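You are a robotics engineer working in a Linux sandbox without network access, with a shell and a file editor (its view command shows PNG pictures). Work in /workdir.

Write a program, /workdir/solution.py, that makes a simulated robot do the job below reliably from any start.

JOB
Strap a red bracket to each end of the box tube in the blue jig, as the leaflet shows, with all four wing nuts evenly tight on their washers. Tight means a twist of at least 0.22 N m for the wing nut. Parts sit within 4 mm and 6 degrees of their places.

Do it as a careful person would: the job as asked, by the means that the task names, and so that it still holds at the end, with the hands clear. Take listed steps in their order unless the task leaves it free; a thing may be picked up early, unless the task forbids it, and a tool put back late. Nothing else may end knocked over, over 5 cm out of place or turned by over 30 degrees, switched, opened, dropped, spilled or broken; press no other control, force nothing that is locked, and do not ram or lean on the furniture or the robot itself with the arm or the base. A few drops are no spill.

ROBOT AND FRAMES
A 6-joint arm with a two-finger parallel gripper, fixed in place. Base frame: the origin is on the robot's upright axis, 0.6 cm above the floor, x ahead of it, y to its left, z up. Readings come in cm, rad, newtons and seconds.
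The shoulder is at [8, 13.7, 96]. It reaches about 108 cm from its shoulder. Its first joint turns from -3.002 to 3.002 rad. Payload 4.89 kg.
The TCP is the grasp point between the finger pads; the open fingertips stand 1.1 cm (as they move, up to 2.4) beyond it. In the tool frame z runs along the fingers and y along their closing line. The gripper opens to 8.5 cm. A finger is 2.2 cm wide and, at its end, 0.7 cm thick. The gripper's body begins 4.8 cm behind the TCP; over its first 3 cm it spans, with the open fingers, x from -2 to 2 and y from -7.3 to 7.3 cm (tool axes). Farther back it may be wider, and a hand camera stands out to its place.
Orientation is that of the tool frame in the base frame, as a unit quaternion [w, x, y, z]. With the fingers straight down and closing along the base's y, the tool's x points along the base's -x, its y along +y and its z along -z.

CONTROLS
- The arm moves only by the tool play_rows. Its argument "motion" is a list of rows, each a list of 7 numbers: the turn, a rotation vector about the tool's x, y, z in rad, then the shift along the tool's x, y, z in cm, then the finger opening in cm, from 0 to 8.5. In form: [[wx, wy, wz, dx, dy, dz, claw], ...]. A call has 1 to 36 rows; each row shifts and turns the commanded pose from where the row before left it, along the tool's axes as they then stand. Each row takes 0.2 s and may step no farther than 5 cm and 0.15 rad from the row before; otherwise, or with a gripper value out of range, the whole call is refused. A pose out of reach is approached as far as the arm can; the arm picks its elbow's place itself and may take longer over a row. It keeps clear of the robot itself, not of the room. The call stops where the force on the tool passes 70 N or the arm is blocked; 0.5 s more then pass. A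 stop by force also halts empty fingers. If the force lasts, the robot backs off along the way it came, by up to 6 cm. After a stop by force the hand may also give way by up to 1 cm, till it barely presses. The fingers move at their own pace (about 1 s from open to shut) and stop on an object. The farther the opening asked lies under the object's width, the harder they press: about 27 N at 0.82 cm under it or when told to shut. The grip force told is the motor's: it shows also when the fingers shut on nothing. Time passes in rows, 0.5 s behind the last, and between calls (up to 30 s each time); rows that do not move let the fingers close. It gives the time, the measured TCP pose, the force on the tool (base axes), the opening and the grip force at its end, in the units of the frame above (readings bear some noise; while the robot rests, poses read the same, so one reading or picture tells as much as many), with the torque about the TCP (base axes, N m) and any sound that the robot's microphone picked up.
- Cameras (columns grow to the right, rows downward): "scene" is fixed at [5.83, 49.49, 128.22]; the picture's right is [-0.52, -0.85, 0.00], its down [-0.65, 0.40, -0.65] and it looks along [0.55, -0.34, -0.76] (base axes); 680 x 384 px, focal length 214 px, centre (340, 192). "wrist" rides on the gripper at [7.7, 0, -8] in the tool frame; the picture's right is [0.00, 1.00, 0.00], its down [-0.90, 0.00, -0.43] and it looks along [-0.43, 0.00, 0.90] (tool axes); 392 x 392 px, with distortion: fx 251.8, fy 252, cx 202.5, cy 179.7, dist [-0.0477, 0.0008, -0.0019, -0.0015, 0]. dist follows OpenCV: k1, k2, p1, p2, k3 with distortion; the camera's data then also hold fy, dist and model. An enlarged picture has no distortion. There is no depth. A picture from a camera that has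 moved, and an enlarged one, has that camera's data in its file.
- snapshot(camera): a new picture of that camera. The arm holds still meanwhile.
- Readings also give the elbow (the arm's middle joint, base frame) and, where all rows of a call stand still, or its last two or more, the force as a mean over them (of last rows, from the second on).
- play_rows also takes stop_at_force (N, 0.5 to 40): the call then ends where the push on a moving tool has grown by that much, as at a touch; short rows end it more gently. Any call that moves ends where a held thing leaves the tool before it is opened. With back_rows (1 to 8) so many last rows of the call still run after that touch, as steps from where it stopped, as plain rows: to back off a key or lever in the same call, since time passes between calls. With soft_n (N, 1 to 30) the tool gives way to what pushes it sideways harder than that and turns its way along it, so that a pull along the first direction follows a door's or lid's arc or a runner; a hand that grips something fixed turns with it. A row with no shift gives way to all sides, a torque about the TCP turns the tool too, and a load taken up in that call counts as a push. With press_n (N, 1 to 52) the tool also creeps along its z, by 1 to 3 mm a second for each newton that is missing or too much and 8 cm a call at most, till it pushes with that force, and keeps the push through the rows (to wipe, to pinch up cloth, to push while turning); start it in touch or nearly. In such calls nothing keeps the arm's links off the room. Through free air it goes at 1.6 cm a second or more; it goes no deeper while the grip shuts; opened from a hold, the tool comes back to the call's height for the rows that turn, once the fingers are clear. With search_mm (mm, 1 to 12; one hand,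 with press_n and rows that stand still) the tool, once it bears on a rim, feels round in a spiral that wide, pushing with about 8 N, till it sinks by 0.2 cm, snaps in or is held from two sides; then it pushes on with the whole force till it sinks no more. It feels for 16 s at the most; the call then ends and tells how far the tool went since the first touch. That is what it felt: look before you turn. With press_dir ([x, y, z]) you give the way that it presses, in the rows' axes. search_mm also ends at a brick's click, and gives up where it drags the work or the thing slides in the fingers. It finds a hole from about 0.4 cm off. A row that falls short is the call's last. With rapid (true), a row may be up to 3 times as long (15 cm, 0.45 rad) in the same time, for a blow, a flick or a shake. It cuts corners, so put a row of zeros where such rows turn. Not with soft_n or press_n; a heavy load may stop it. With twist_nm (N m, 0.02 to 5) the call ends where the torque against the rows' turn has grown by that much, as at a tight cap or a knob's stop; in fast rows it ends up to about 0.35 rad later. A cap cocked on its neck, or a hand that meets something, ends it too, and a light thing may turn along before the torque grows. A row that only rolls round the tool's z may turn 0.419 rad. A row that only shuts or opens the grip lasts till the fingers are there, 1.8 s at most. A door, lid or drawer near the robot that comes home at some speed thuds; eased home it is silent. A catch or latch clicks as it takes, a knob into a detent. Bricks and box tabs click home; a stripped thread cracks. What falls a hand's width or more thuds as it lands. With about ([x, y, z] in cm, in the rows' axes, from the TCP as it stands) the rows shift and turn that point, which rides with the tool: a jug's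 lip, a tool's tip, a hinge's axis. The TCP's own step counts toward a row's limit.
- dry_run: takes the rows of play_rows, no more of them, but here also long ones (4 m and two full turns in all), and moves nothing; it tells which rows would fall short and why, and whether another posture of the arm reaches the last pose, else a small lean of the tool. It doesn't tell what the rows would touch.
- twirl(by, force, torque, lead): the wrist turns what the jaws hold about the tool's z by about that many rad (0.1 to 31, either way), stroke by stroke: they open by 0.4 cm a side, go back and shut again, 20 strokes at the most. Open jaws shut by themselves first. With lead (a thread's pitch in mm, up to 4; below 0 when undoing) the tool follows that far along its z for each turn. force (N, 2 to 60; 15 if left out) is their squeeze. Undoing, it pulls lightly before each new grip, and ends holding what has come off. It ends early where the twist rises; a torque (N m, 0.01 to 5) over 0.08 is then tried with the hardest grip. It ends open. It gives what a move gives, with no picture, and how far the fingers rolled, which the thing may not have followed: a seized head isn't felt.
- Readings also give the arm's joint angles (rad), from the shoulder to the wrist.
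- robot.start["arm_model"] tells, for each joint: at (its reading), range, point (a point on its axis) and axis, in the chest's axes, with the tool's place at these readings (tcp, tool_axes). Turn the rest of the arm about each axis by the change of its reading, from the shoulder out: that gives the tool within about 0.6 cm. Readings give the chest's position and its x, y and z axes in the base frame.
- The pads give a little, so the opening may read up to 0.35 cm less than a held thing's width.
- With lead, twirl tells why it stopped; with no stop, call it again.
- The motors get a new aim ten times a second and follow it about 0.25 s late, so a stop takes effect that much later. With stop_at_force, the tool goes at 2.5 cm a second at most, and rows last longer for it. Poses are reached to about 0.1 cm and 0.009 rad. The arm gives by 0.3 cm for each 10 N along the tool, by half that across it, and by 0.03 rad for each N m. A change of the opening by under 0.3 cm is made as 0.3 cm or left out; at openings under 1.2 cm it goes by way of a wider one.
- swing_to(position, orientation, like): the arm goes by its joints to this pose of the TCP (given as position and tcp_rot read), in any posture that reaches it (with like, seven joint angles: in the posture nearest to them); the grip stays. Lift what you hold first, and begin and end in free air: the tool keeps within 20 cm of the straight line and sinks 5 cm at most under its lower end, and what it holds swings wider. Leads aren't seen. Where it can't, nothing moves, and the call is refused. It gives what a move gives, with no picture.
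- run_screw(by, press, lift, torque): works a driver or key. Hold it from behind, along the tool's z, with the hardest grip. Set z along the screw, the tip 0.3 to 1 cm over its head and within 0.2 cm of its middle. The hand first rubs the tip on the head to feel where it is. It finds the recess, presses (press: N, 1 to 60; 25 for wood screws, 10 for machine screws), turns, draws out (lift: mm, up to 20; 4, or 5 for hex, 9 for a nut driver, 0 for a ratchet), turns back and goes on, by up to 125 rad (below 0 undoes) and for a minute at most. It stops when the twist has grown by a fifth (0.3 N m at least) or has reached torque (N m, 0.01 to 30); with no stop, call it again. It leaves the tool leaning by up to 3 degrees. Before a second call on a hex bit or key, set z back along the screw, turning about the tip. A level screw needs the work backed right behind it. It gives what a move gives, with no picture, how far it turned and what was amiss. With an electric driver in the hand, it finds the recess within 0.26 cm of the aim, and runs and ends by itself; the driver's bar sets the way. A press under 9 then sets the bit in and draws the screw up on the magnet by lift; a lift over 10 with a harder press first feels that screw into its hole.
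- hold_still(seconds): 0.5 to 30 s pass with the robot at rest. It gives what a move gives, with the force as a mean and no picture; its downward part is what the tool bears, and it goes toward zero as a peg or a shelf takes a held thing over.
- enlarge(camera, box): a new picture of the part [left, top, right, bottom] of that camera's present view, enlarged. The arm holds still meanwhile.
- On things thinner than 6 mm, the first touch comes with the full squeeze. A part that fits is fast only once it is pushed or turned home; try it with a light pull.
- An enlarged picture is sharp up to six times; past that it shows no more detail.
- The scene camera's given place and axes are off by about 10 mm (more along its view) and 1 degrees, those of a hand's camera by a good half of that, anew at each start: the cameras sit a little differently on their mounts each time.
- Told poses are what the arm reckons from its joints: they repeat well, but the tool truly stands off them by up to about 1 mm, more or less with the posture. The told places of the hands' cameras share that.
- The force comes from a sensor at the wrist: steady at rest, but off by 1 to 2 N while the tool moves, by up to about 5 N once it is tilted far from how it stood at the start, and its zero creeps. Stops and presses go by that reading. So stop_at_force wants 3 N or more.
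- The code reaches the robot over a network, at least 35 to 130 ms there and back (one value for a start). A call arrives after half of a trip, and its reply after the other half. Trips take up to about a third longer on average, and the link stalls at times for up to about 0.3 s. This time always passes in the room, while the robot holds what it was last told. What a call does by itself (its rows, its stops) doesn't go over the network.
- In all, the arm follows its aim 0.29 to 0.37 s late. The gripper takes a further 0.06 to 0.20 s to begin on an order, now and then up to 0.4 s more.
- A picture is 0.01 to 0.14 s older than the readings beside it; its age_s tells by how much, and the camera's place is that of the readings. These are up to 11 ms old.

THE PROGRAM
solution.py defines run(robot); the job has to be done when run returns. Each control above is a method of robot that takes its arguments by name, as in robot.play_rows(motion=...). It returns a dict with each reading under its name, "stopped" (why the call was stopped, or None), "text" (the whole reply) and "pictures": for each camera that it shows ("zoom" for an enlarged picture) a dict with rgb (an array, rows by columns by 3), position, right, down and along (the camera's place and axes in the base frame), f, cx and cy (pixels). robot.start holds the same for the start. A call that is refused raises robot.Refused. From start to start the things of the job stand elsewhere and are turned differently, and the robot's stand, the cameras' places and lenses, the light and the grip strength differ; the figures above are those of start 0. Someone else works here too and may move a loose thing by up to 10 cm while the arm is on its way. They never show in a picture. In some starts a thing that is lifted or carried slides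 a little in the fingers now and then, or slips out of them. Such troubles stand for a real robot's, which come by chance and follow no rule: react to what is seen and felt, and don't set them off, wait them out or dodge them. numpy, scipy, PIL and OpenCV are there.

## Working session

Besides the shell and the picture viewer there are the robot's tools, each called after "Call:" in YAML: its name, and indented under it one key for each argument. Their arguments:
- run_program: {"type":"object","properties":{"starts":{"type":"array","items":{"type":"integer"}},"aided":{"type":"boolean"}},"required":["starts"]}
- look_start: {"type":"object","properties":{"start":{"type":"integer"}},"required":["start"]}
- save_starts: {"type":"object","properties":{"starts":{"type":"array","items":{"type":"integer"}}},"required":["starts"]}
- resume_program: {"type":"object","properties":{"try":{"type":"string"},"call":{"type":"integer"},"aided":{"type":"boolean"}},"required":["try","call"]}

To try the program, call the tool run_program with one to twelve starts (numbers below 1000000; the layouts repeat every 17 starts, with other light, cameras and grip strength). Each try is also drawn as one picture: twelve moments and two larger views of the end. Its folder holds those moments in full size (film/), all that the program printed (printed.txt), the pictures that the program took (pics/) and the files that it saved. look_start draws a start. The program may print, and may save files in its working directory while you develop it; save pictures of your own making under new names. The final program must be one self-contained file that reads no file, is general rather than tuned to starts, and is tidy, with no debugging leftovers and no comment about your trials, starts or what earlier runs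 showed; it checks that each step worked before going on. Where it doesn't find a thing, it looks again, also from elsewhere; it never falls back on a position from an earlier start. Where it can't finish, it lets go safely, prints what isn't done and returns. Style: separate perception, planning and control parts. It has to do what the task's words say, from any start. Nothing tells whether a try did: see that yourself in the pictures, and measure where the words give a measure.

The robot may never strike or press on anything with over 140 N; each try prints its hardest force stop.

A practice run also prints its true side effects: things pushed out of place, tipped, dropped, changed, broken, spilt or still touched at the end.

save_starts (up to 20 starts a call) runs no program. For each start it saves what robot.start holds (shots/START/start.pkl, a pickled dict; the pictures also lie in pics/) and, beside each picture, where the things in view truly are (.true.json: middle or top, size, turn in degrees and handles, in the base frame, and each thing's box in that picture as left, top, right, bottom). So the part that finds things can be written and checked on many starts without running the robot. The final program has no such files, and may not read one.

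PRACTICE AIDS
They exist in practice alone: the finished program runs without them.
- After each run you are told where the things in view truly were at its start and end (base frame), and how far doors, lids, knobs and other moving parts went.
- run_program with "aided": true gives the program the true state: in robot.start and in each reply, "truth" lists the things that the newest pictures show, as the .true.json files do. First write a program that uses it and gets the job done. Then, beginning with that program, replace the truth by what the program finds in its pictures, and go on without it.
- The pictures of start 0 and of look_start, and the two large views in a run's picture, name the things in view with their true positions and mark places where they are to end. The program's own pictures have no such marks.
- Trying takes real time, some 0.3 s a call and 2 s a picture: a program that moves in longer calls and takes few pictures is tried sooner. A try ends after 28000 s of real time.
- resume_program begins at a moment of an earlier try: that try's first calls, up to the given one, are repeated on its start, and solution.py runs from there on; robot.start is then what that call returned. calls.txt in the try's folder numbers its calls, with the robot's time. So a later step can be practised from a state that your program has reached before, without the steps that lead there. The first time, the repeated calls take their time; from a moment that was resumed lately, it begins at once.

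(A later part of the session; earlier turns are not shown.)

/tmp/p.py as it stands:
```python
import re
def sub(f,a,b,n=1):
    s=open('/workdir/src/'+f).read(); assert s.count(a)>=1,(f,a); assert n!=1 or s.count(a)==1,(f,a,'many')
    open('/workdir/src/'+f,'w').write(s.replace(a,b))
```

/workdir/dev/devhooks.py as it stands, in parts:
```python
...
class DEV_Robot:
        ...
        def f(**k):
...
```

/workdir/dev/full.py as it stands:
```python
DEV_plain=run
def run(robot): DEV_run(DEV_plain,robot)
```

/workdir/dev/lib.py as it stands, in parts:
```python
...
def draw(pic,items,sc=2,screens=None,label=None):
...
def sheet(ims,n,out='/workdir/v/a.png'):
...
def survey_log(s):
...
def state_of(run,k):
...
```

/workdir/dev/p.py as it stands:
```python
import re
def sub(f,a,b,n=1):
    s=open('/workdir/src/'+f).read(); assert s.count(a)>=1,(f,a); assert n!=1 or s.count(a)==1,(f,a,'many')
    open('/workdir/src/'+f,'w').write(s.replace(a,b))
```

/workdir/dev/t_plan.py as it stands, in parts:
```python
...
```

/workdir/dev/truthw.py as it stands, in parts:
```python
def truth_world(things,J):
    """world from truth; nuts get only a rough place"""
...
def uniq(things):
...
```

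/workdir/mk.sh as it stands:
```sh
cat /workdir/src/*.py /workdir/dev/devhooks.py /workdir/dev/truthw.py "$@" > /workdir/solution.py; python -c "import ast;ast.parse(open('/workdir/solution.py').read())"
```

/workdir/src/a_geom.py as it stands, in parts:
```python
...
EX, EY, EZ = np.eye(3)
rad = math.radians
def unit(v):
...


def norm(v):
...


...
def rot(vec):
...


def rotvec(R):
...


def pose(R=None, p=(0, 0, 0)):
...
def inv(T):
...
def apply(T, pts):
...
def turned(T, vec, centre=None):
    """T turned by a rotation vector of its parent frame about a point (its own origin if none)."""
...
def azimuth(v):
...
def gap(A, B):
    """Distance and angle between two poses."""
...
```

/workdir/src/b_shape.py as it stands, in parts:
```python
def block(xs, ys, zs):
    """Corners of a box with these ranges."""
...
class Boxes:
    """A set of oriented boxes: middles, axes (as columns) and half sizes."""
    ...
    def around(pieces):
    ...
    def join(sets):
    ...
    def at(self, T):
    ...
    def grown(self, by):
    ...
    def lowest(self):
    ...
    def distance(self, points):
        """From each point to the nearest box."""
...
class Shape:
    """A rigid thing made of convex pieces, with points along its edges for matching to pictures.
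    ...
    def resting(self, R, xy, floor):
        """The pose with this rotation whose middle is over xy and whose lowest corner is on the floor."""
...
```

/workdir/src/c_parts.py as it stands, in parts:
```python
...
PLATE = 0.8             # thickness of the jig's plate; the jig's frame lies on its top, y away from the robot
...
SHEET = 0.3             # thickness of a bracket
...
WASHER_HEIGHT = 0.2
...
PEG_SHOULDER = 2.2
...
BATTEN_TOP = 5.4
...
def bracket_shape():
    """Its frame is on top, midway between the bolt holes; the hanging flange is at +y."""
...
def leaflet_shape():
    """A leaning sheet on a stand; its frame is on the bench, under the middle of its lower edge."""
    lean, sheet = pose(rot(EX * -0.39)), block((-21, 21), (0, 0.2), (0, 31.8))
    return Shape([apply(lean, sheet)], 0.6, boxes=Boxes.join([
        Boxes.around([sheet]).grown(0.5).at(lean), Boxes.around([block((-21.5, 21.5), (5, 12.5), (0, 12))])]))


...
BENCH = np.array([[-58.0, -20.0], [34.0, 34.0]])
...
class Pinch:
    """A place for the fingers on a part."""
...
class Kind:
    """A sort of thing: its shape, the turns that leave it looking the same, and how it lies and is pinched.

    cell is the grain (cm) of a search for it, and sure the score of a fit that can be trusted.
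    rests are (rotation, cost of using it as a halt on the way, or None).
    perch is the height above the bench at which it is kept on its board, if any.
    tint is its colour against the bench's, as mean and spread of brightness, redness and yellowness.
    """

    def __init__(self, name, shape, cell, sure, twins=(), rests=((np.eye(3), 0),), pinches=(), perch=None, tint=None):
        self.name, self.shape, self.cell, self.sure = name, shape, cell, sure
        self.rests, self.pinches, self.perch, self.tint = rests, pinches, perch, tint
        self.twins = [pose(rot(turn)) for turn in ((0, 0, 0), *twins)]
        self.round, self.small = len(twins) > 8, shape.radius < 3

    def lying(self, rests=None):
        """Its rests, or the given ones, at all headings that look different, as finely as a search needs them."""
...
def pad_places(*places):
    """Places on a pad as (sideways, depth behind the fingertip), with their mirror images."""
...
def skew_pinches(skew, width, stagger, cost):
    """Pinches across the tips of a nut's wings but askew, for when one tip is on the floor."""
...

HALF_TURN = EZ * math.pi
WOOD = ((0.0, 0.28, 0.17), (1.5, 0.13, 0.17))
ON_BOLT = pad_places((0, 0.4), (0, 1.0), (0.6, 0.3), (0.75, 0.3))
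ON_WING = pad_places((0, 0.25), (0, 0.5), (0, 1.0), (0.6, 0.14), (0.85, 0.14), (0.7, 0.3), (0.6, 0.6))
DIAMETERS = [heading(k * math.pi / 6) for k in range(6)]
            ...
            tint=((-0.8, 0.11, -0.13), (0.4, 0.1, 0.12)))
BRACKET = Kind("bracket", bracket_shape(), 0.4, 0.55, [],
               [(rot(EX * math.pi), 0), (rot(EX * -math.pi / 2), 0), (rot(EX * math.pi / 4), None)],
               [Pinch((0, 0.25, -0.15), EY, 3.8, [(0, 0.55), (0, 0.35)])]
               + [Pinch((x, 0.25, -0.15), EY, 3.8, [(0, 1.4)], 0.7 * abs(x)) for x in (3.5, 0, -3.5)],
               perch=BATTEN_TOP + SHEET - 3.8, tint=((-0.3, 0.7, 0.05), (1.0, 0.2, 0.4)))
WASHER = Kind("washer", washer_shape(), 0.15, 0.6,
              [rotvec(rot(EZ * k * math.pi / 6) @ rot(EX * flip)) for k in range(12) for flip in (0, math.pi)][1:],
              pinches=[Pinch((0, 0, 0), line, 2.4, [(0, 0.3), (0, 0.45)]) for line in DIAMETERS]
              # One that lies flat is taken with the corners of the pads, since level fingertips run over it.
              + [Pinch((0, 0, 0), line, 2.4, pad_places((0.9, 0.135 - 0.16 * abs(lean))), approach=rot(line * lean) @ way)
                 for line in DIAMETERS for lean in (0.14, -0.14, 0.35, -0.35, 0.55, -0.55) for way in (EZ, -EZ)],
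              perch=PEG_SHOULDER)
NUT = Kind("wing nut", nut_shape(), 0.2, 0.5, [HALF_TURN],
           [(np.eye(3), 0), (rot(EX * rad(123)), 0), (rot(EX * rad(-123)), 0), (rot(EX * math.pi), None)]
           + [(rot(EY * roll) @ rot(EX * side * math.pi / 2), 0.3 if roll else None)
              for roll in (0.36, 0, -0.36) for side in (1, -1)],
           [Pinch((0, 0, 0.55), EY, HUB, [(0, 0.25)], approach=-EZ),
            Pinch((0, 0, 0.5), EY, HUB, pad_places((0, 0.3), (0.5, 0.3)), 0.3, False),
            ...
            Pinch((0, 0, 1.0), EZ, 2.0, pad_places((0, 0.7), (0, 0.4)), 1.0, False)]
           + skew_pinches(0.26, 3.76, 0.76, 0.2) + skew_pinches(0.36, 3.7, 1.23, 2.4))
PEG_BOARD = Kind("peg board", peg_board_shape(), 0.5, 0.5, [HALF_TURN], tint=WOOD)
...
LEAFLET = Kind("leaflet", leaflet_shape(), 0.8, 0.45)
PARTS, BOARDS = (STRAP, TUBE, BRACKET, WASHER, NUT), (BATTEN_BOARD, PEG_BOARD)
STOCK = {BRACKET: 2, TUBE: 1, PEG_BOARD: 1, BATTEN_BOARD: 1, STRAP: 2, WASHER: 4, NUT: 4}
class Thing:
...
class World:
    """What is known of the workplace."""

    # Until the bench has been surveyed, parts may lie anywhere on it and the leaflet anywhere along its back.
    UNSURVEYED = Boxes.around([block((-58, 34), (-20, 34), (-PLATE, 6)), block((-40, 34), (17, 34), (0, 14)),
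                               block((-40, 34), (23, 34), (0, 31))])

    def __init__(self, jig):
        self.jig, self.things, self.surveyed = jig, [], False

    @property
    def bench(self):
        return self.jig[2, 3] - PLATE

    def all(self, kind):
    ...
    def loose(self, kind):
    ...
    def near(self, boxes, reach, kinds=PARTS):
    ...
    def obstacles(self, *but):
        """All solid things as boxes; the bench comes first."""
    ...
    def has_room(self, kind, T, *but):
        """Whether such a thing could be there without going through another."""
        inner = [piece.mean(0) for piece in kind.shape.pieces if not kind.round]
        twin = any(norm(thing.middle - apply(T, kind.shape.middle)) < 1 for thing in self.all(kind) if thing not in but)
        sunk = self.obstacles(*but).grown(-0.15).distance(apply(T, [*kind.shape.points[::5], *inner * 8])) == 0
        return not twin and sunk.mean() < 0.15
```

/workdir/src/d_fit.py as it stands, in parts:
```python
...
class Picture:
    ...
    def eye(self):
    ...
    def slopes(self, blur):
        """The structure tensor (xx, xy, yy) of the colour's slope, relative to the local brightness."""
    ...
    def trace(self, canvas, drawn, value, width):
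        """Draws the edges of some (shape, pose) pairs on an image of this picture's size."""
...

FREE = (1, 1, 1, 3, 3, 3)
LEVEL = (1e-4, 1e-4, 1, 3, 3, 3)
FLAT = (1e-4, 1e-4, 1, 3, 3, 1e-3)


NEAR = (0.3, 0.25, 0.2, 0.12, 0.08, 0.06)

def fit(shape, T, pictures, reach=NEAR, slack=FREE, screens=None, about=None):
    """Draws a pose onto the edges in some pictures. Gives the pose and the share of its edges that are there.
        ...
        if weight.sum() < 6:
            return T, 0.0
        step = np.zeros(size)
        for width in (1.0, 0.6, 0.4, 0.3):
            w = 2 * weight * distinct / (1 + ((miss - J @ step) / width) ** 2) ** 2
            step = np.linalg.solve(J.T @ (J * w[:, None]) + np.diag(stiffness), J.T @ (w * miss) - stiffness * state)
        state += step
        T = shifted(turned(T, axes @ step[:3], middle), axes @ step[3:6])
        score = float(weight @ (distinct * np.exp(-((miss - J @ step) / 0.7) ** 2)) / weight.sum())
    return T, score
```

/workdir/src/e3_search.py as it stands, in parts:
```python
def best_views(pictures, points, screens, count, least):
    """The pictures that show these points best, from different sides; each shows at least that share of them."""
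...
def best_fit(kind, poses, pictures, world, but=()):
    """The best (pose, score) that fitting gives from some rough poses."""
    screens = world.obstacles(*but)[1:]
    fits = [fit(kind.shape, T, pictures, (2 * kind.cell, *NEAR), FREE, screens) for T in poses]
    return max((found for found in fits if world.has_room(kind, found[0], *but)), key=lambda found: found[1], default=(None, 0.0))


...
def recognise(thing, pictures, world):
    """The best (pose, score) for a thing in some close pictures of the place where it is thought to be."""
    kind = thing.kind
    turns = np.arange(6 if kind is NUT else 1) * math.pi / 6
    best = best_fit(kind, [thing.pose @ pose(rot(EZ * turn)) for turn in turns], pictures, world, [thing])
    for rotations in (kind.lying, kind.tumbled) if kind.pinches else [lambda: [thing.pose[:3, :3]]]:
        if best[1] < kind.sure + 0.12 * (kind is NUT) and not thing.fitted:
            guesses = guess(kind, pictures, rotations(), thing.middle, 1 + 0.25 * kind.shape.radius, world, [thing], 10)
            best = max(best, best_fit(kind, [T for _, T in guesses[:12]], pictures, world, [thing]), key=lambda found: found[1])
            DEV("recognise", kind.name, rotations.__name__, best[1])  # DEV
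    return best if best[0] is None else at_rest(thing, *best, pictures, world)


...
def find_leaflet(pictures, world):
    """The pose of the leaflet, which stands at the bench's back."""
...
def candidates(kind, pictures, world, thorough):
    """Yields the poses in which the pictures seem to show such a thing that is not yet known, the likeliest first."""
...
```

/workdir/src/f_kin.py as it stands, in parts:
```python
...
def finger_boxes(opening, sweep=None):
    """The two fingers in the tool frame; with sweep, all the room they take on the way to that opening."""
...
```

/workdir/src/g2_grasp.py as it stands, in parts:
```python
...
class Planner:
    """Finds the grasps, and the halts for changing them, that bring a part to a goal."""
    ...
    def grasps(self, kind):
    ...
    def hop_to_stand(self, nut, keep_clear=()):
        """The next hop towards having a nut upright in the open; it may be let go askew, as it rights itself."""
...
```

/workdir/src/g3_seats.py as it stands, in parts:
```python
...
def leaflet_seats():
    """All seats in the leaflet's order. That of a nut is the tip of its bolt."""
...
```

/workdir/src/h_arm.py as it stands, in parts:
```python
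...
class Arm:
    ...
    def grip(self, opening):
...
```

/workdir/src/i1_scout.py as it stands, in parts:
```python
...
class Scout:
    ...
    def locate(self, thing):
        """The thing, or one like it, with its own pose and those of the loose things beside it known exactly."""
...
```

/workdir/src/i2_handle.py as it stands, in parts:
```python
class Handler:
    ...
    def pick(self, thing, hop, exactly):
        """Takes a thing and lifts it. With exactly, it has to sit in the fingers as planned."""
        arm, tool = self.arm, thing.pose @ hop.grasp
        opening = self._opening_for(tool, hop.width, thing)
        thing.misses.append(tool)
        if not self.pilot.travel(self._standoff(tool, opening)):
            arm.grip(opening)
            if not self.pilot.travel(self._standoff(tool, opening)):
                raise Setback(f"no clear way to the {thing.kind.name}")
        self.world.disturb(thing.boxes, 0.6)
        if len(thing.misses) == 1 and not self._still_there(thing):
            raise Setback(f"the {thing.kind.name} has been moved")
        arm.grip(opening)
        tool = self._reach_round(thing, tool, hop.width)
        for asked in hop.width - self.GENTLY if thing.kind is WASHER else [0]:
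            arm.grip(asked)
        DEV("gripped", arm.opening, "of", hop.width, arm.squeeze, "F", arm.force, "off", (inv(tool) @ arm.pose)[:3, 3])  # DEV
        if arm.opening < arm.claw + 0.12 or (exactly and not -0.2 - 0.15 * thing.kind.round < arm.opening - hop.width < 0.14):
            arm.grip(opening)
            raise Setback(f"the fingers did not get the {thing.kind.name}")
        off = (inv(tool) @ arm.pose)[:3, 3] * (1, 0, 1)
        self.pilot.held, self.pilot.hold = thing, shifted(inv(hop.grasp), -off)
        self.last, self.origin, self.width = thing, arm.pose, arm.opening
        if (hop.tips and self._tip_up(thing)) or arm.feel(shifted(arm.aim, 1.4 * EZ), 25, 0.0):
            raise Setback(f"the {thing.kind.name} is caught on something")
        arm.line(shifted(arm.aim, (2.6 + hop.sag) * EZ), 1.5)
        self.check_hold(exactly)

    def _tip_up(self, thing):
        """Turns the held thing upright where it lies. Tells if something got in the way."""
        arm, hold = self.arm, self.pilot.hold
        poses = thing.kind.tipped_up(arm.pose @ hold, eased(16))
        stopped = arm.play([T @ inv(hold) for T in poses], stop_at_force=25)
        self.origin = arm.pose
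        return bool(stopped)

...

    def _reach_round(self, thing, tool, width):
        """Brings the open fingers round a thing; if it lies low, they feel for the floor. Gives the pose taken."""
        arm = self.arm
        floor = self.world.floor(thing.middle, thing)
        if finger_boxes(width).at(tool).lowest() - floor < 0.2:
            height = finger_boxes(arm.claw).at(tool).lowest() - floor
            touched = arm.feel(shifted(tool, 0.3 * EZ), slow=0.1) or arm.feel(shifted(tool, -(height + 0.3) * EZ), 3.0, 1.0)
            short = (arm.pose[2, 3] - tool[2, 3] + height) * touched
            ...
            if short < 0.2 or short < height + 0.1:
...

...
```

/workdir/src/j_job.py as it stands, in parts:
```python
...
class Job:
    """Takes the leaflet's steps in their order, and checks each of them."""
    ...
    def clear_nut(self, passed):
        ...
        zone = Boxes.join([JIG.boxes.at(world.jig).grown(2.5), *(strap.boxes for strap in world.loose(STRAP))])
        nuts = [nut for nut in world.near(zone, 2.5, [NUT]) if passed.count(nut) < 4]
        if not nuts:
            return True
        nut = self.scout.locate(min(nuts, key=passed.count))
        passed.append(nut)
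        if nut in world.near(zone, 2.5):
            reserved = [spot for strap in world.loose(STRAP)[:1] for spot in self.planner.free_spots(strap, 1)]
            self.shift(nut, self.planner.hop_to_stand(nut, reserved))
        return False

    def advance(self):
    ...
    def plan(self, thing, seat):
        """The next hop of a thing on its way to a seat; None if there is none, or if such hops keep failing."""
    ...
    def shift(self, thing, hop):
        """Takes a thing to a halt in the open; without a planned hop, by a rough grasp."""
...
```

```bash
cd /workdir && cat > /tmp/e.py <<'E'
exec(open('/workdir/dev/p.py').read())
sub('d_fit.py','''        score = float(weight @ (distinct * np.exp(-((miss - J @ step) / 0.7) ** 2)) / weight.sum())
''','''        score = agreement(J[:, 3:6], weight, distinct * np.exp(-((miss - J @ step) / 0.7) ** 2))
''')
sub('d_fit.py','''FREE = (1, 1, 1, 3, 3, 3)
LEVEL = (1e-4, 1e-4, 1, 3, 3, 3)
FLAT = (1e-4, 1e-4, 1, 3, 3, 1e-3)


NEAR''','''def agreement(slopes, weight, found):
    """The share of the edges that are found; less, if those that fix the place in some direction are lacking."""
    share = weight @ found / weight.sum() + 1e-9
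    expected, seen = (slopes.T @ (slopes * w[:, None]) for w in (weight, weight * found / share))
    floor = 0.005 * np.trace(expected) * np.eye(3)
    weakest = np.linalg.eigvals(np.linalg.solve(expected + floor, seen + floor)).real.min()
    return float(share * min(1.0, weakest / 0.72))


FREE = (1, 1, 1, 3, 3, 3)
LEVEL = (1e-4, 1e-4, 1, 3, 3, 3)
FLAT = (1e-4, 1e-4, 1, 3, 3, 1e-3)
NEAR''')
sub('e3_search.py','''(2 * kind.cell, *NEAR), FREE, screens)''','''(2 * kind.cell, *NEAR), FLAT if kind in BOARDS else FREE, screens)''')
sub('c_parts.py','''        inner = [piece.mean(0) for piece in kind.shape.pieces if not kind.round]
        twin = any(norm(thing.middle - apply(T, kind.shape.middle)) < 1 for thing in self.all(kind) if thing not in but)
        sunk = self.obstacles(*but).grown(-0.15).distance(apply(T, [*kind.shape.points[::5], *inner * 8])) == 0
        return not twin and sunk.mean() < 0.15
''','''        solid, inner = self.obstacles(*but).grown(-0.3), [piece.mean(0) for piece in kind.shape.pieces if not kind.round]
        twin = any(norm(thing.middle - apply(T, kind.shape.middle)) < 1 for thing in self.all(kind) if thing not in but)
        sunk = solid.distance(apply(T, [*inner, *kind.shape.points[::5]])) == 0
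        return not twin and sunk.mean() < 0.15 and not sunk[:1 if kind is NUT else len(inner)].any()
''')
E
grep -n "def grown" -A4 src/b_shape.py; grep -n "def distance" -A6 src/b_shape.py; cat dev/t_scan.py
```

```text
41:    def grown(self, by):
42-        return Boxes(self.middle, self.axes, self.half + by)
43-
44-    def extent(self):
45-        return np.einsum("nij,nj->ni", np.abs(self.axes), self.half)
53:    def distance(self, points):
54-        """From each point to the nearest box."""
55-        local = np.einsum("pni,nij->pnj", np.reshape(points, (-1, 1, 3)) - self.middle, self.axes)
56-        return np.linalg.norm(np.maximum(np.abs(local) - self.half, 0), axis=2).min(1, initial=1e3)
57-
58-    def gaps(self, other, most=2.0):
59-        """Each box's least gap to another set by separating axes: negative for an overlap, capped at most."""
exec(open('/workdir/dev/lib.py').read())
cv2.setNumThreads(1)
for s in map(int,sys.argv[1:]):
    L=survey_log(s); J=L['J']; TW=truth_world(uniq(L['things']),J); P=L['P'][1:10]+L['P'][10:35:3]; W=World(J); t=time.time(); SC=[]
    def DEV(*a): SC.append(a[2])
    T,sc=find_leaflet(P,W); W.things.append(Thing(LEAFLET,T)); SC.append(sc)
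    take_stock(P,W,.55,[])
    print(s,f'{time.time()-t:.0f}s',[k.name for k in W.missing()],' '.join(f"{th.kind.name[:2]}{sc:.2f}"+(f'({d:.1f})' if d>(1.3 if th.kind is NUT else .5) else '') for th,sc in zip(W.things,SC) for d in [min(norm(th.middle-u.middle) for u in TW.all(th.kind))]),flush=True)
```

```bash
cd /workdir && sed -i 's/\[piece.mean(0) for piece in kind.shape.pieces if not kind.round\]\n        twin = any/X/' /tmp/e.py && python /tmp/e.py && python - <<'E'
exec(open('/workdir/dev/p.py').read())
sub('c_parts.py','for piece in kind.shape.pieces if not kind.round]','for piece in kind.shape.pieces if not kind.small]')
sub('c_parts.py','sunk[:1 if kind is NUT else len(inner)]','sunk[:len(inner)]')
E
cat > dev/t_scan.py <<'E'
exec(open('/workdir/dev/lib.py').read())
cv2.setNumThreads(1)
for s in map(int,sys.argv[1:]):
    L=survey_log(s); J=L['J']; TW=truth_world(uniq(L['things']),J); P=L['P'][1:10]+L['P'][10:35:3]; W=World(J); t=time.time(); SC=[]
    def DEV(*a): SC.append(a[2])
    W.things.append(Thing(LEAFLET,find_leaflet(P,W))); SC.append(0)
    for kind, count in STOCK.items():
        for T in itertools.islice(candidates(kind, P, W, False), count): W.things.append(Thing(kind, T))
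    print(s,f'{time.time()-t:.0f}s',' '.join(f"{th.kind.name[:2]}{sc*100:.0f}"+(f'({d:.1f})' if d>(1.3 if th.kind is NUT else .5) else '') for th,sc in zip(W.things,SC) for d in [min(norm(th.middle-u.middle) for u in TW.all(th.kind))]),flush=True)
E
export OMP_NUM_THREADS=1 OPENBLAS_NUM_THREADS=1; (python dev/t_scan.py 0 1 2 3 4 5 6 7 8 > /tmp/a.txt 2>&1 & python dev/t_scan.py 9 10 11 12 13 14 15 16 > /tmp/b.txt 2>&1; wait); cat /tmp/a.txt /tmp/b.txt
```

```text
Still running in the background as job /tmp/bash_jobs.1000/6cd20667519e (pid 7124).
```

```bash
cat /tmp/a.txt /tmp/b.txt
```

```text
0 64s le0(0.6) br149 br125 tu131 pe169 ba144 st113 st103 wa134 wa133 wa131 wa122 wi133 wi123 wi111 wi110
1 77s le0(0.5) br159 br157 tu145 pe171 ba143 st114 st111 wa146 wa145 wa145 wa143 wi139 wi132 wi132 wi124
2 62s le0(0.8) br174 br172 tu145 pe183 ba155 st123 st117 wa147 wa146 wa144 wa142 wi144 wi131 wi129 wi127
3 75s le0 br176 br174 tu153 pe179 ba138(0.6) st121 st115 wa148 wa146 wa145 wa143 wi143 wi142 wi142 wi133
4 58s le0(0.7) br133 br114 tu146 pe161 ba138 st107 st92 wa132 wa131 wa129 wa125 wi135 wi133 wi111 wi103
5 64s le0 br161 br155 tu157 pe166 ba150 st108 st101 wa148 wa146 wa146 wa143 wi144 wi127 wi119 wi111
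6 69s le0(1.1) br164 br162 tu144 pe190 ba151 st123 st113 wa153 wa152 wa152 wa150 wi149 wi115 wi113 wi110
7 87s le0(20.8) br173 br166 tu149 pe176 ba156 st137 st129 wa150 wa150 wa149 wa148 wi151 wi149 wi148 wi128(37.2)
8 70s le0(1.0) br169 br160 tu122 pe174 ba131 st108 st96 wa128 wa127 wa122 wa107 wi129 wi126 wi118 wi109
9 69s le0(0.6) br177 br169 tu156 pe174 ba154 st115(0.5) st104 wa149 wa147 wa146 wa145 wi147 wi138 wi136 wi124
10 75s le0(0.6) br173 br166 tu141 pe178 ba136 st118 st112 wa144 wa144 wa143 wa142 wi149 wi145 wi135 wi115
11 57s le0 br171 br169 tu134 pe169 ba141 st113 st110 wa138 wa136 wa133 wa133 wi127 wi122 wi119 wi113
12 71s le0(10.5) br169 br151 tu137 pe174 ba136 st123 st120 wa146 wa144 wa143 wa142 wi149 wi145 wi130 wi129
13 71s le0 br177 br166 tu146 pe185 ba154 st117 st115 wa151 wa150 wa148 wa147 wi143 wi135 wi133 wi126
14 64s le0 br168 br163 tu133 pe185 ba151 st115 st94 wa148 wa145 wa143 wa138 wi148 wi113 wi113 wi63(1.5)
15 69s le0 br167 br166 tu138 pe178 ba152 st110 st107 wa152 wa151 wa150 wa149 wi128 wi126 wi116 wi114
16 72s le0(0.6) br172 br167 tu157 pe176 ba159 st119 st116 wa153 wa153 wa152 wa151 wi135 wi129 wi110 wi103
```

```bash
cd /workdir && cat > dev/t_leaf.py <<'E'
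exec(open('/workdir/dev/lib.py').read())
def fits(pictures,world):
    shape = LEAFLET.shape
    guesses = [world.jig @ pose(None, (x, BENCH[1, 1] - 13, -PLATE)) for x in range(-20, 21, 5)]
    views = best_views(pictures, apply(guesses[4], shape.points[::9]), Boxes.around([]), 4, 0.1)
    return views,[fit(shape, T, views, (3, 3, 2, 1.5, 1, 0.6, 0.3, 0.2), FLAT) for T in guesses]
ims=[]
for s in range(17):
    L=survey_log(s); J=L['J']; TW=truth_world(uniq(L['things']),J); P=L['P'][1:10]+L['P'][10:35:3]; W=World(J)
    T=inv(J)@TW.all(LEAFLET)[0].pose
    v,F=fits(P,W); tf=fit(LEAFLET.shape,J@T,v,(1,.6,.3,.2),FLAT)
    print(s,T[:2,3].round(1),round(math.degrees(azimuth(T[:3,0]))),f'{tf[1]:.2f} |',' '.join(f"{(inv(J)@T)[0,3]:.0f}:{sc:.2f}" for T,sc in sorted(F,key=lambda f:-f[1])[:5]))
    if s in (7,12): ims+=[draw(p,[(LEAFLET.shape,tf[0])],.8) for p in v]
sheet(ims,4)
E
python dev/t_leaf.py
```

```text
0 [ 1.6 20.7] 1 0.57 | 2:0.59 2:0.57 13:0.33 -9:0.20 10:0.19
1 [-0.2 21. ] 0 0.19 | -1:0.19 -1:0.19 -1:0.19 21:0.17 -21:0.14
2 [-5.4 20.8] 1 0.23 | -6:0.23 -6:0.23 -16:0.20 -16:0.19 15:0.09
3 [-2.9 21.7] 0 0.24 | -3:0.24 -3:0.24 -13:0.17 -13:0.16 17:0.14
4 [-4.3 21. ] -1 0.92 | -4:0.92 -4:0.92 7:0.44 20:0.29 -15:0.25
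5 [-1.8 20.7] 1 0.23 | -2:0.23 -2:0.23 19:0.19 19:0.19 -23:0.17
6 [-9.3 19.9] -1 0.19 | -10:0.22 -20:0.22 -9:0.19 -9:0.19 22:0.16
7 [ 2.2 21.1] 2 0.20 | 23:0.21 2:0.20 2:0.20 -19:0.15 -19:0.15
8 [-6.1 21.6] 0 0.19 | -7:0.19 -7:0.19 -16:0.17 -16:0.17 5:0.14
9 [-5.5 19.8] 0 0.18 | -6:0.18 -6:0.18 -16:0.14 -16:0.14 15:0.07
10 [-1.3 21.4] -1 0.19 | -2:0.19 -2:0.19 19:0.19 -22:0.14 -12:0.13
11 [ 7.8 20.5] 3 0.23 | 8:0.23 8:0.23 18:0.13 18:0.13 -13:0.13
12 [-7.5 21.1] -2 0.27 | -18:0.27 -18:0.26 -8:0.26 -8:0.24 23:0.19
13 [-2.6 21.9] 1 0.24 | -3:0.24 -3:0.24 18:0.19 18:0.19 -13:0.16
14 [ 2.  20.4] 1 0.20 | 2:0.20 2:0.20 23:0.17 -19:0.12 -19:0.12
15 [-0.8 20.2] 1 0.18 | -1:0.18 -1:0.18 20:0.18 -11:0.11 -11:0.11
16 [-0.7 20. ] -1 0.23 | -1:0.23 -1:0.23 20:0.18 20:0.18 -22:0.16
```

View /workdir/v/a.png

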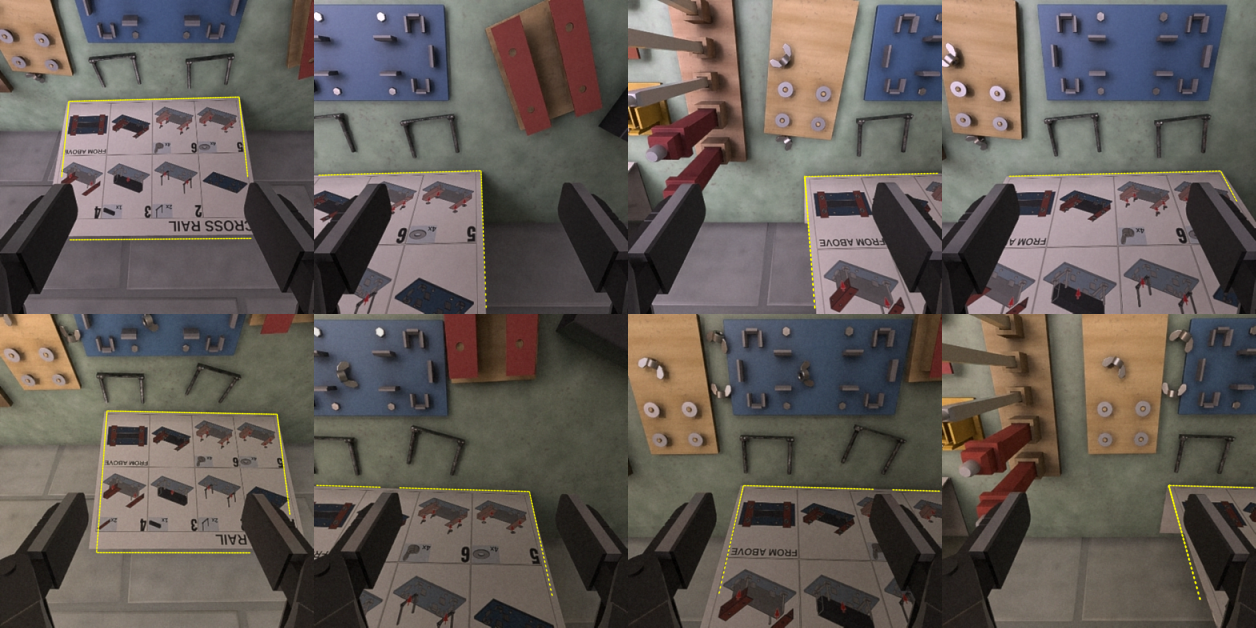

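```bash
cd /workdir && cat > dev/t_a.py <<'E'
exec(open('/workdir/dev/lib.py').read())
def build(w,h,lean):
    return Shape([apply(pose(rot(EX*-lean)),block((-w,w),(0,.2),(0,h)))],.6)
for s in range(0,17,2):
    L=survey_log(s); J=L['J']; TW=truth_world(uniq(L['things']),J); P=L['P'][1:35]; W=World(J)
    T=TW.all(LEAFLET)[0].pose
    v=best_views(P, apply(T, LEAFLET.shape.points[::9]), Boxes.around([]), 6, 0.1)
    R=[(fit(build(w,h,l),T,v,(1,.6,.3,.2),FLAT)[1],w,h,l) for w in (21,21.3,21.6,21.9) for h in (31.3,31.8,32.3) for l in (.36,.39,.42)]
    print(s,[t['size'] for t in L['things'] if t['name']=='leaflet'][0],[tuple(round(x,2) for x in r) for r in sorted(R)[::-1][:2]])
E
python dev/t_a.py
```

```text
0 [42.0, 12.1, 29.5] [(0.61, 21, 31.3, 0.42), (0.55, 21.3, 31.3, 0.42)]
2 [42.0, 12.1, 29.5] [(0.54, 21, 31.3, 0.42), (0.52, 21, 31.3, 0.39)]
4 [42.0, 12.1, 29.5] [(0.52, 21, 31.3, 0.39), (0.51, 21.6, 31.3, 0.39)]
6 [42.0, 12.1, 29.5] [(0.43, 21.9, 31.3, 0.39), (0.41, 21.6, 31.3, 0.39)]
8 [42.0, 12.1, 29.5] [(0.54, 21.6, 31.3, 0.36), (0.5, 21.6, 31.3, 0.39)]
10 [42.0, 12.1, 29.5] [(0.66, 21, 31.3, 0.42), (0.56, 21, 31.3, 0.39)]
12 [42.0, 12.1, 29.5] [(0.36, 21.6, 31.3, 0.39), (0.35, 21.6, 31.3, 0.42)]
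14 [42.0, 12.1, 29.5] [(0.81, 21, 31.3, 0.42), (0.62, 21, 31.3, 0.39)]
16 [42.0, 12.1, 29.5] [(0.59, 21, 31.3, 0.39), (0.59, 21, 31.3, 0.42)]
```

```bash
cd /workdir && cat > dev/t_a.py <<'E'
exec(open('/workdir/dev/lib.py').read())
def build(w,h,lean):
    return Shape([apply(pose(rot(EX*-lean)),block((-w,w),(0,.2),(0,h)))],.6)
ims=[]
for s in (2,6,7,8,12,14):
    L=survey_log(s); J=L['J']; TW=truth_world(uniq(L['things']),J); P=L['P'][1:35]; W=World(J)
    T=TW.all(LEAFLET)[0].pose
    v=best_views(P, apply(T, LEAFLET.shape.points[::9]), Boxes.around([]), 6, 0.1)
    R=[(*fit(build(w,h,.39),T,v,(2,1.5,1,1,.6,.3,.2),FREE)[::-1],w,h) for w in (21,) for h in (30.5,31,31.3,31.6,32)]
    sc,F,w,h=max(R,key=lambda r:r[0]); D=inv(T)@F
    print(s,round(sc,2),h,D[:3,3],rotvec(D[:3,:3]),[t['centre'][2]-W.bench for t in L['things'] if t['name']=='leaflet'][0])
    if s in (7,12): ims+=[draw(p,[(LEAFLET.shape,T),(build(w,h,.39),F)],1) for p in v[:3]]
sheet(ims,3)
E
python dev/t_a.py
```

```text
2 0.86 30.5 [-0.384  0.367 -0.017] [0.146 0.008 0.001] 14.755464662022646
6 0.82 30.5 [-0.     0.246 -0.014] [0.147 0.006 0.007] 14.809319474310527
7 0.86 30.5 [-0.128  0.367 -0.124] [ 0.175  0.001 -0.005] 14.653294162489544
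8 0.71 30.5 [-0.091  0.622  0.168] [ 0.153 -0.001  0.013] 15.010614579996627
12 0.71 30.5 [ 0.123  0.287 -0.139] [0.158 0.001 0.01 ] 14.663480476233659
14 0.85 30.5 [ 0.077  0.548 -0.098] [0.173 0.005 0.011] 14.710205638135278
```

View /workdir/v/a.png

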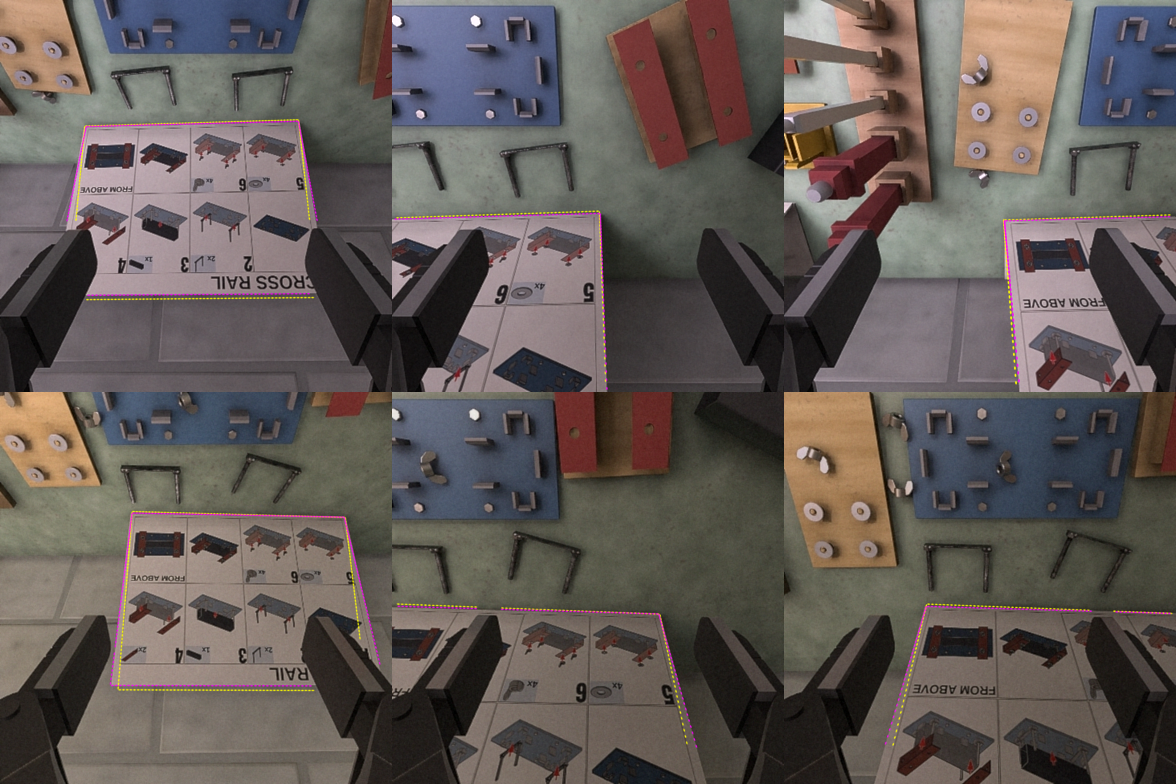

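```bash
cd /workdir && sed -i 's/(30.5,31,31.3,31.6,32)/(29.4,29.7,30,30.3)/; s/,\.39)/,.22)/g' dev/t_a.py && python dev/t_a.py
```

```text
2 0.92 30 [-0.254  0.008  0.535] [-0.041  0.002 -0.002] 14.755464662022646
6 0.89 30 [ 0.009 -0.066  0.527] [-0.044 -0.     0.003] 14.809319474310527
7 0.91 30 [-0.093 -0.056  0.54 ] [-0.038 -0.001 -0.007] 14.653294162489544
8 0.75 30 [-0.017  0.118  0.749] [-0.051 -0.008  0.01 ] 15.010614579996627
12 0.79 30 [ 0.139 -0.092  0.477] [-0.04  -0.002  0.008] 14.663480476233659
14 0.91 30 [0.106 0.049 0.577] [-0.042  0.001  0.008] 14.710205638135278
```

```bash
cd /workdir && python - <<'E'
exec(open('/workdir/dev/p.py').read())
sub('c_parts.py','lean, sheet = pose(rot(EX * -0.39)), block((-21, 21), (0, 0.2), (0, 31.8))','lean, sheet = pose(rot(EX * rad(-15)), 0.55 * EZ), block((-21, 21), (0, 0.2), (0, 30))')
sub('c_parts.py','block((-21.5, 21.5), (5, 12.5), (0, 12))','block((-21.5, 21.5), (3, 12.5), (0, 12))')
sub('c_parts.py','block((-40, 34), (23, 34), (0, 31))','block((-40, 34), (21, 34), (0, 31))')
E
python dev/t_leaf.py; python dev/t_plan.py strap 0 2 6 9 12 16
```

```text
0 [ 1.6 20.7] 1 0.94 | 2:0.94 2:0.94 23:0.51 12:0.36 -9:0.16
1 [-0.2 21. ] 0 0.88 | -0:0.88 -0:0.88 -0:0.88 -21:0.58 21:0.57
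2 [-5.4 20.8] 1 0.91 | -6:0.91 -6:0.91 -16:0.59 -16:0.59 15:0.45
3 [-2.9 21.7] 0 0.88 | -3:0.88 -3:0.88 -14:0.71 -14:0.71 8:0.50
4 [-4.3 21. ] -1 0.96 | -4:0.96 -15:0.60 20:0.38 -0:0.15 -20:0.13
5 [-1.8 20.7] 1 0.89 | -2:0.89 -2:0.89 -13:0.63 -13:0.63 -23:0.60
6 [-9.3 19.9] -1 0.86 | -9:0.86 -9:0.86 -9:0.86 -20:0.64 12:0.51
7 [ 2.2 21.1] 2 0.89 | 2:0.89 2:0.89 -19:0.61 -19:0.61 23:0.61
8 [-6.1 21.6] 0 0.73 | -6:0.73 -6:0.73 -17:0.51 -17:0.51 5:0.33
9 [-5.5 19.8] 0 0.88 | -5:0.88 -5:0.88 -16:0.66 -16:0.65 16:0.45
10 [-1.3 21.4] -1 0.84 | -1:0.84 -1:0.84 -1:0.84 -22:0.55 19:0.53
11 [ 7.8 20.5] 3 0.84 | 8:0.84 8:0.84 19:0.64 19:0.64 -13:0.54
12 [-7.5 21.1] -2 0.83 | -7:0.83 -7:0.83 -18:0.65 -18:0.65 13:0.49
13 [-2.6 21.9] 1 0.89 | -3:0.89 -3:0.89 -23:0.61 -13:0.59 -13:0.58
14 [ 2.  20.4] 1 0.91 | 2:0.91 2:0.91 -19:0.63 -19:0.63 23:0.60
15 [-0.8 20.2] 1 0.86 | -1:0.86 -1:0.86 -1:0.86 -21:0.61 -11:0.60
16 [-0.7 20. ] -1 0.91 | -1:0.91 -1:0.91 -1:0.91 -12:0.66 -12:0.66
0 7 [(8,8,0.78,1.1),(52,40,0.78,1.8)] [(2,2,0.25,0.5),(42,50,0.78,1.8)]
2 8 [(2,2,0.25,0.6),(42,50,0.78,1.8)] [(2,2,0.25,0.3),(42,50,0.78,1.8)]
6 13 [(2,2,0.25,0.3),(42,50,0.78,1.8)] [(2,2,0.25,0.3),(42,50,0.78,1.8)]
9 4 [(2,2,0.25,0.8),(42,50,0.78,1.8)] [(2,2,0.25,0.3),(42,50,0.78,1.8)]
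12 7 [(2,2,0.25,0.4),(42,50,0.78,1.8)] [(2,2,0.25,0.4),(42,50,0.78,1.8)]
16 13 [(2,2,0.25,0.3),(42,50,0.78,1.8)] [(2,2,0.78,0.9),(42,50,0.78,1.8)]
{'strap': 3536}
```

```bash
cd /workdir && grep -A1 "in hand" runs/034_start7/log.txt | grep -v "^--" | paste - - | awk '{print $4,$5,$(NF-1),$NF}' | sort | awk '{a[$1]=a[$1]" "$3} END{for(k in a)print k,a[k]}'; grep -m1 weight runs/033_start58/log.txt; python - <<'E'
exec(open('/workdir/dev/p.py').read())
s=open('/workdir/src/c_parts.py').read()
a=s.index('BRACKET = Kind('); b=s.index('WASHER = Kind(')
s=s[:a]+'''BRACKET = Kind("bracket", bracket_shape(), 0.4, 0.55, [],
               [(rot(EX * math.pi), 0), (rot(EX * -math.pi / 2), 0), (rot(EX * math.pi / 4), 2.0)]
               + [(rot(EY * side * math.pi / 2), 0.5) for side in (1, -1)],
               [Pinch((0, 0.25, -0.15), EY, 3.8, pad_places((0, 0.55), (0, 0.35), (0.6, 0.3)))]
               + [Pinch((x, 0.25, -0.15), EY, 3.8, [(0, 1.4)], 0.7 * abs(x)) for x in (3.5, 0, -3.5)]
               + [Pinch((x, y, z), line, width, pad_places((0, 0.9), (0.6, 0.4)), 0.4 * abs(x), False, sag=1.6 * abs(x))
                  for y, z, line, width in ((2, -3, EY, SHEET), (-0.85, -0.15, EZ, SHEET), (2, -1.9, EZ, 3.8))
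                  for x in (0, 3.5, -3.5, 7, -7)]
               + low_pinches((0, 0.25, -1.9), unit(EY - EZ), 5.37, -unit(EY + EZ), 0.21, (0.14, 0.45, 0.75), 1.5),
               perch=BATTEN_TOP + SHEET - 3.8, tint=((-0.3, 0.7, 0.05), (1.0, 0.2, 0.4)),
               lookalikes=[turned(np.eye(4), unit(EY + EZ) * math.pi, 2.15 * EY)])
'''+s[b:]
a=s.index('              # One that lies flat'); b=s.index('              perch=PEG_SHOULDER')
s=s[:a]+'''              + [pinch for line in DIAMETERS for down in (EZ, -EZ)
                 for pinch in low_pinches((0, 0, 0), line, 2.4, down, WASHER_HEIGHT / 2, (0.14, 0.35, 0.55), 0.0)],
'''+s[b:]
open('/workdir/src/c_parts.py','w').write(s)
sub('c_parts.py','''

HALF_TURN = EZ''','''

def low_pinches(middle, line, width, down, height, leans, cost):
    """Pinches just above the floor. They use the corners of the pads, since level fingertips run over so low a rim."""
    return [Pinch(middle, line, width, pad_places((0.9, (height + 0.035 - 0.2 * math.sin(lean)) / math.cos(lean))), cost,
                  approach=rot(side * lean * line) @ down) for lean in leans for side in (1, -1)]


HALF_TURN = EZ''')
sub('c_parts.py','''skew_pinches(0.36, 3.7, 1.23, 2.4))''','''skew_pinches(0.36, 3.7, 1.23, 2.4),
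           lookalikes=[pose(rot(EZ * k * math.pi / 6)) for k in range(1, 6)])''')
sub('c_parts.py','''pinches=(), perch=None, tint=None):
        self.name, self.shape, self.cell, self.sure = name, shape, cell, sure
        self.rests, self.pinches, self.perch, self.tint = rests, pinches, perch, tint
''','''pinches=(),
                 perch=None, tint=None, lookalikes=()):
        self.name, self.shape, self.cell, self.sure = name, shape, cell, sure
        self.rests, self.pinches, self.perch, self.tint, self.lookalikes = rests, pinches, perch, tint, lookalikes
''')
sub('c_parts.py','''redness and yellowness.
''','''redness and yellowness.
    lookalikes are the changes of its pose that are easily overlooked.
''')
sub('e3_search.py','''    turns = np.arange(6 if kind is NUT else 1) * math.pi / 6
    best = best_fit(kind, [thing.pose @ pose(rot(EZ * turn)) for turn in turns], pictures, world, [thing])
''','''
    def best_like(T):
        return best_fit(kind, [T] + [T @ change for change in kind.lookalikes], pictures, world, [thing])

    best = best_like(thing.pose)
''')
sub('e3_search.py','''            best = max(best, best_fit(kind, [T for _, T in guesses[:12]], pictures, world, [thing]), key=lambda found: found[1])
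''','''            T, score = best_fit(kind, [T for _, T in guesses[:12]], pictures, world, [thing])
            if score > best[1]:
                best = max((T, score), best_like(T), key=lambda found: found[1])
''')
sub('i2_handle.py','''        for asked in hop.width - self.GENTLY if thing.kind is WASHER else [0]:
            arm.grip(asked)
''','''        self._squeeze(thing, hop.width, self._is_low(thing, tool, hop.width))
''')
sub('i2_handle.py','''    def _tip_up(self, thing):''','''    def _squeeze(self, thing, width, low):
        """Shuts the fingers on a thing; step by step, where they have only a thin rim to hold."""
        arm = self.arm
        for asked in width - self.GENTLY if thing.kind is WASHER or (low and width > 2) else []:
            arm.grip(asked)
        if thing.kind is not WASHER and arm.opening > width - 0.5:
            arm.grip(0)

    def _tip_up(self, thing):''')
sub('i2_handle.py','''    def _reach_round(self, thing, tool, width):''','''    def _is_low(self, thing, tool, width):
        return finger_boxes(width).at(tool).lowest() - self.world.floor(thing.middle, thing) < 0.2

    def _reach_round(self, thing, tool, width):''')
sub('i2_handle.py','''        floor = self.world.floor(thing.middle, thing)
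        if finger_boxes(width).at(tool).lowest() - floor < 0.2:
            height = finger_boxes(arm.claw).at(tool).lowest() - floor
''','''        if self._is_low(thing, tool, width):
            height = finger_boxes(arm.claw).at(tool).lowest() - self.world.floor(thing.middle, thing)
''')
sub('j_job.py','''        nuts = [nut for nut in world.near(zone, 2.5, [NUT]) if passed.count(nut) < 4]
        if not nuts:
            return True
        nut = self.scout.locate(min(nuts, key=passed.count))
        passed.append(nut)
        if nut in world.near(zone, 2.5):
''','''
        def in_the_way(nut):
            return nut in world.near(zone, 2.5) and not any(gap(nut.pose, halt)[0] < 2.5 for halt in nut.halts)

        nuts = [nut for nut in world.all(NUT) if in_the_way(nut) and passed.count(nut) < 4]
        if not nuts:
            return True
        nut = self.scout.locate(min(nuts, key=passed.count))
        passed.append(nut)
        if in_the_way(nut):
''')
sub('j_job.py','''            self.shift(nut, self.planner.hop_to_stand(nut, reserved))
''','''            self.shift(nut, self.planner.hop_to_stand(nut, reserved))
            self.scout.locate(nut)
''')
E
cat > dev/t_a.py <<'E'
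exec(open('/workdir/dev/lib.py').read())
L,S,W,kin=state_of('033_start58',7);P=Planner(kin,W)
t=time.time();print({k.name:len(P.grasps(k).poses) for k in PARTS},time.time()-t)
job=Job.__new__(Job); job.world,job.planner=W,P
b=W.loose(BRACKET)[0]
for seat in leaflet_seats()[3:5]:
  for R,_ in BRACKET.rests[:4]:
    for yaw in (0,1.2):
        t=time.time()
        b.pose=BRACKET.shape.resting(W.jig[:3,:3]@rot(EZ*yaw)@R,apply(W.jig,(-3,15,0)),W.bench)
        h=job.plan(b,seat); print('   ',R[2].round(1),yaw,h is not None,round(time.time()-t))
E
python dev/t_a.py
```

```text
washer  -1.000 -0.100 -1.000 0.000 -0.300 -0.500 -1.000 0.100 -0.200 -0.200 -0.400 -1.100 0.100 0.200 -0.200
wing  -0.100 -0.500 -0.800 -1.100 0.000 0.100 0.200 0.400 0.400
strap  -2.700 -2.900 -1.600 -2.000 -2.200 -2.100
tube  -6.900 -6.700 -5.700 -6.400
bracket  -4.900 -3.800 -5.700 -3.900 -4.900 -6.200
[45|121] weight 1.600 76.600
{'strap': 3536, 'tube': 32, 'bracket': 1386, 'washer': 1152, 'wing nut': 3086} 1.9915916919708252
plan bracket 38 checked; [(40, 50, 0.3, 1.8), (50, 40, 3.8, 2.4)]
    [ 0.  0. -1.] 0 True 3
plan bracket 19 checked; [(40, 50, 0.3, 2.3), (40, 50, 3.8, 2.5)]
    [ 0.  0. -1.] 1.2 True 2
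    [ 0. -1.  0.] 0 False 0
plan bracket 3 checked; [(30, 60, 0.3, 2.4), (50, 40, 3.8, 2.4)]
    [ 0. -1.  0.] 1.2 True 0
    [0.  0.7 0.7] 0 False 0
    [0.  0.7 0.7] 1.2 False 0
plan bracket 2 checked; [(50, 40, 3.8, 2.4)]
    [-1.  0.  0.] 0 True 0
plan bracket 20 checked; [(40, 40, 0.3, 1.8), (50, 40, 3.8, 2.4)]
    [-1.  0.  0.] 1.2 True 2
plan bracket 19 checked; [(40, 50, 0.3, 1.8), (50, 40, 3.8, 2.4)]
    [ 0.  0. -1.] 0 True 2
plan bracket 19 checked; [(40, 50, 0.3, 2.3), (50, 40, 3.8, 3.0)]
    [ 0.  0. -1.] 1.2 True 2
    [ 0. -1.  0.] 0 False 0
plan bracket 22 checked; [(30, 60, 0.3, 2.4), (50, 40, 3.8, 2.4)]
    [ 0. -1.  0.] 1.2 True 2
    [0.  0.7 0.7] 0 False 0
    [0.  0.7 0.7] 1.2 False 0
plan bracket 2 checked; [(50, 40, 3.8, 2.4)]
    [-1.  0.  0.] 0 True 0
plan bracket 27 checked; [(40, 40, 0.3, 1.8), (50, 40, 3.8, 2.4)]
    [-1.  0.  0.] 1.2 True 2
```

```bash
cd /workdir && python - <<'E'
exec(open('/workdir/dev/p.py').read())
sub('i2_handle.py','''        arm = self.arm
        for asked in width - self.GENTLY if thing.kind is WASHER or (low and width > 2) else []:
            arm.grip(asked)
        if thing.kind is not WASHER and arm.opening > width - 0.5:
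            arm.grip(0)
''','''        for asked in width - self.GENTLY if thing.kind is WASHER or (low and width > 2) else []:
            self.arm.grip(asked)
        if thing.kind is not WASHER:
            self.arm.grip(0)
''')
E
sh mk.sh dev/full.py
```

```text
(no output)
```

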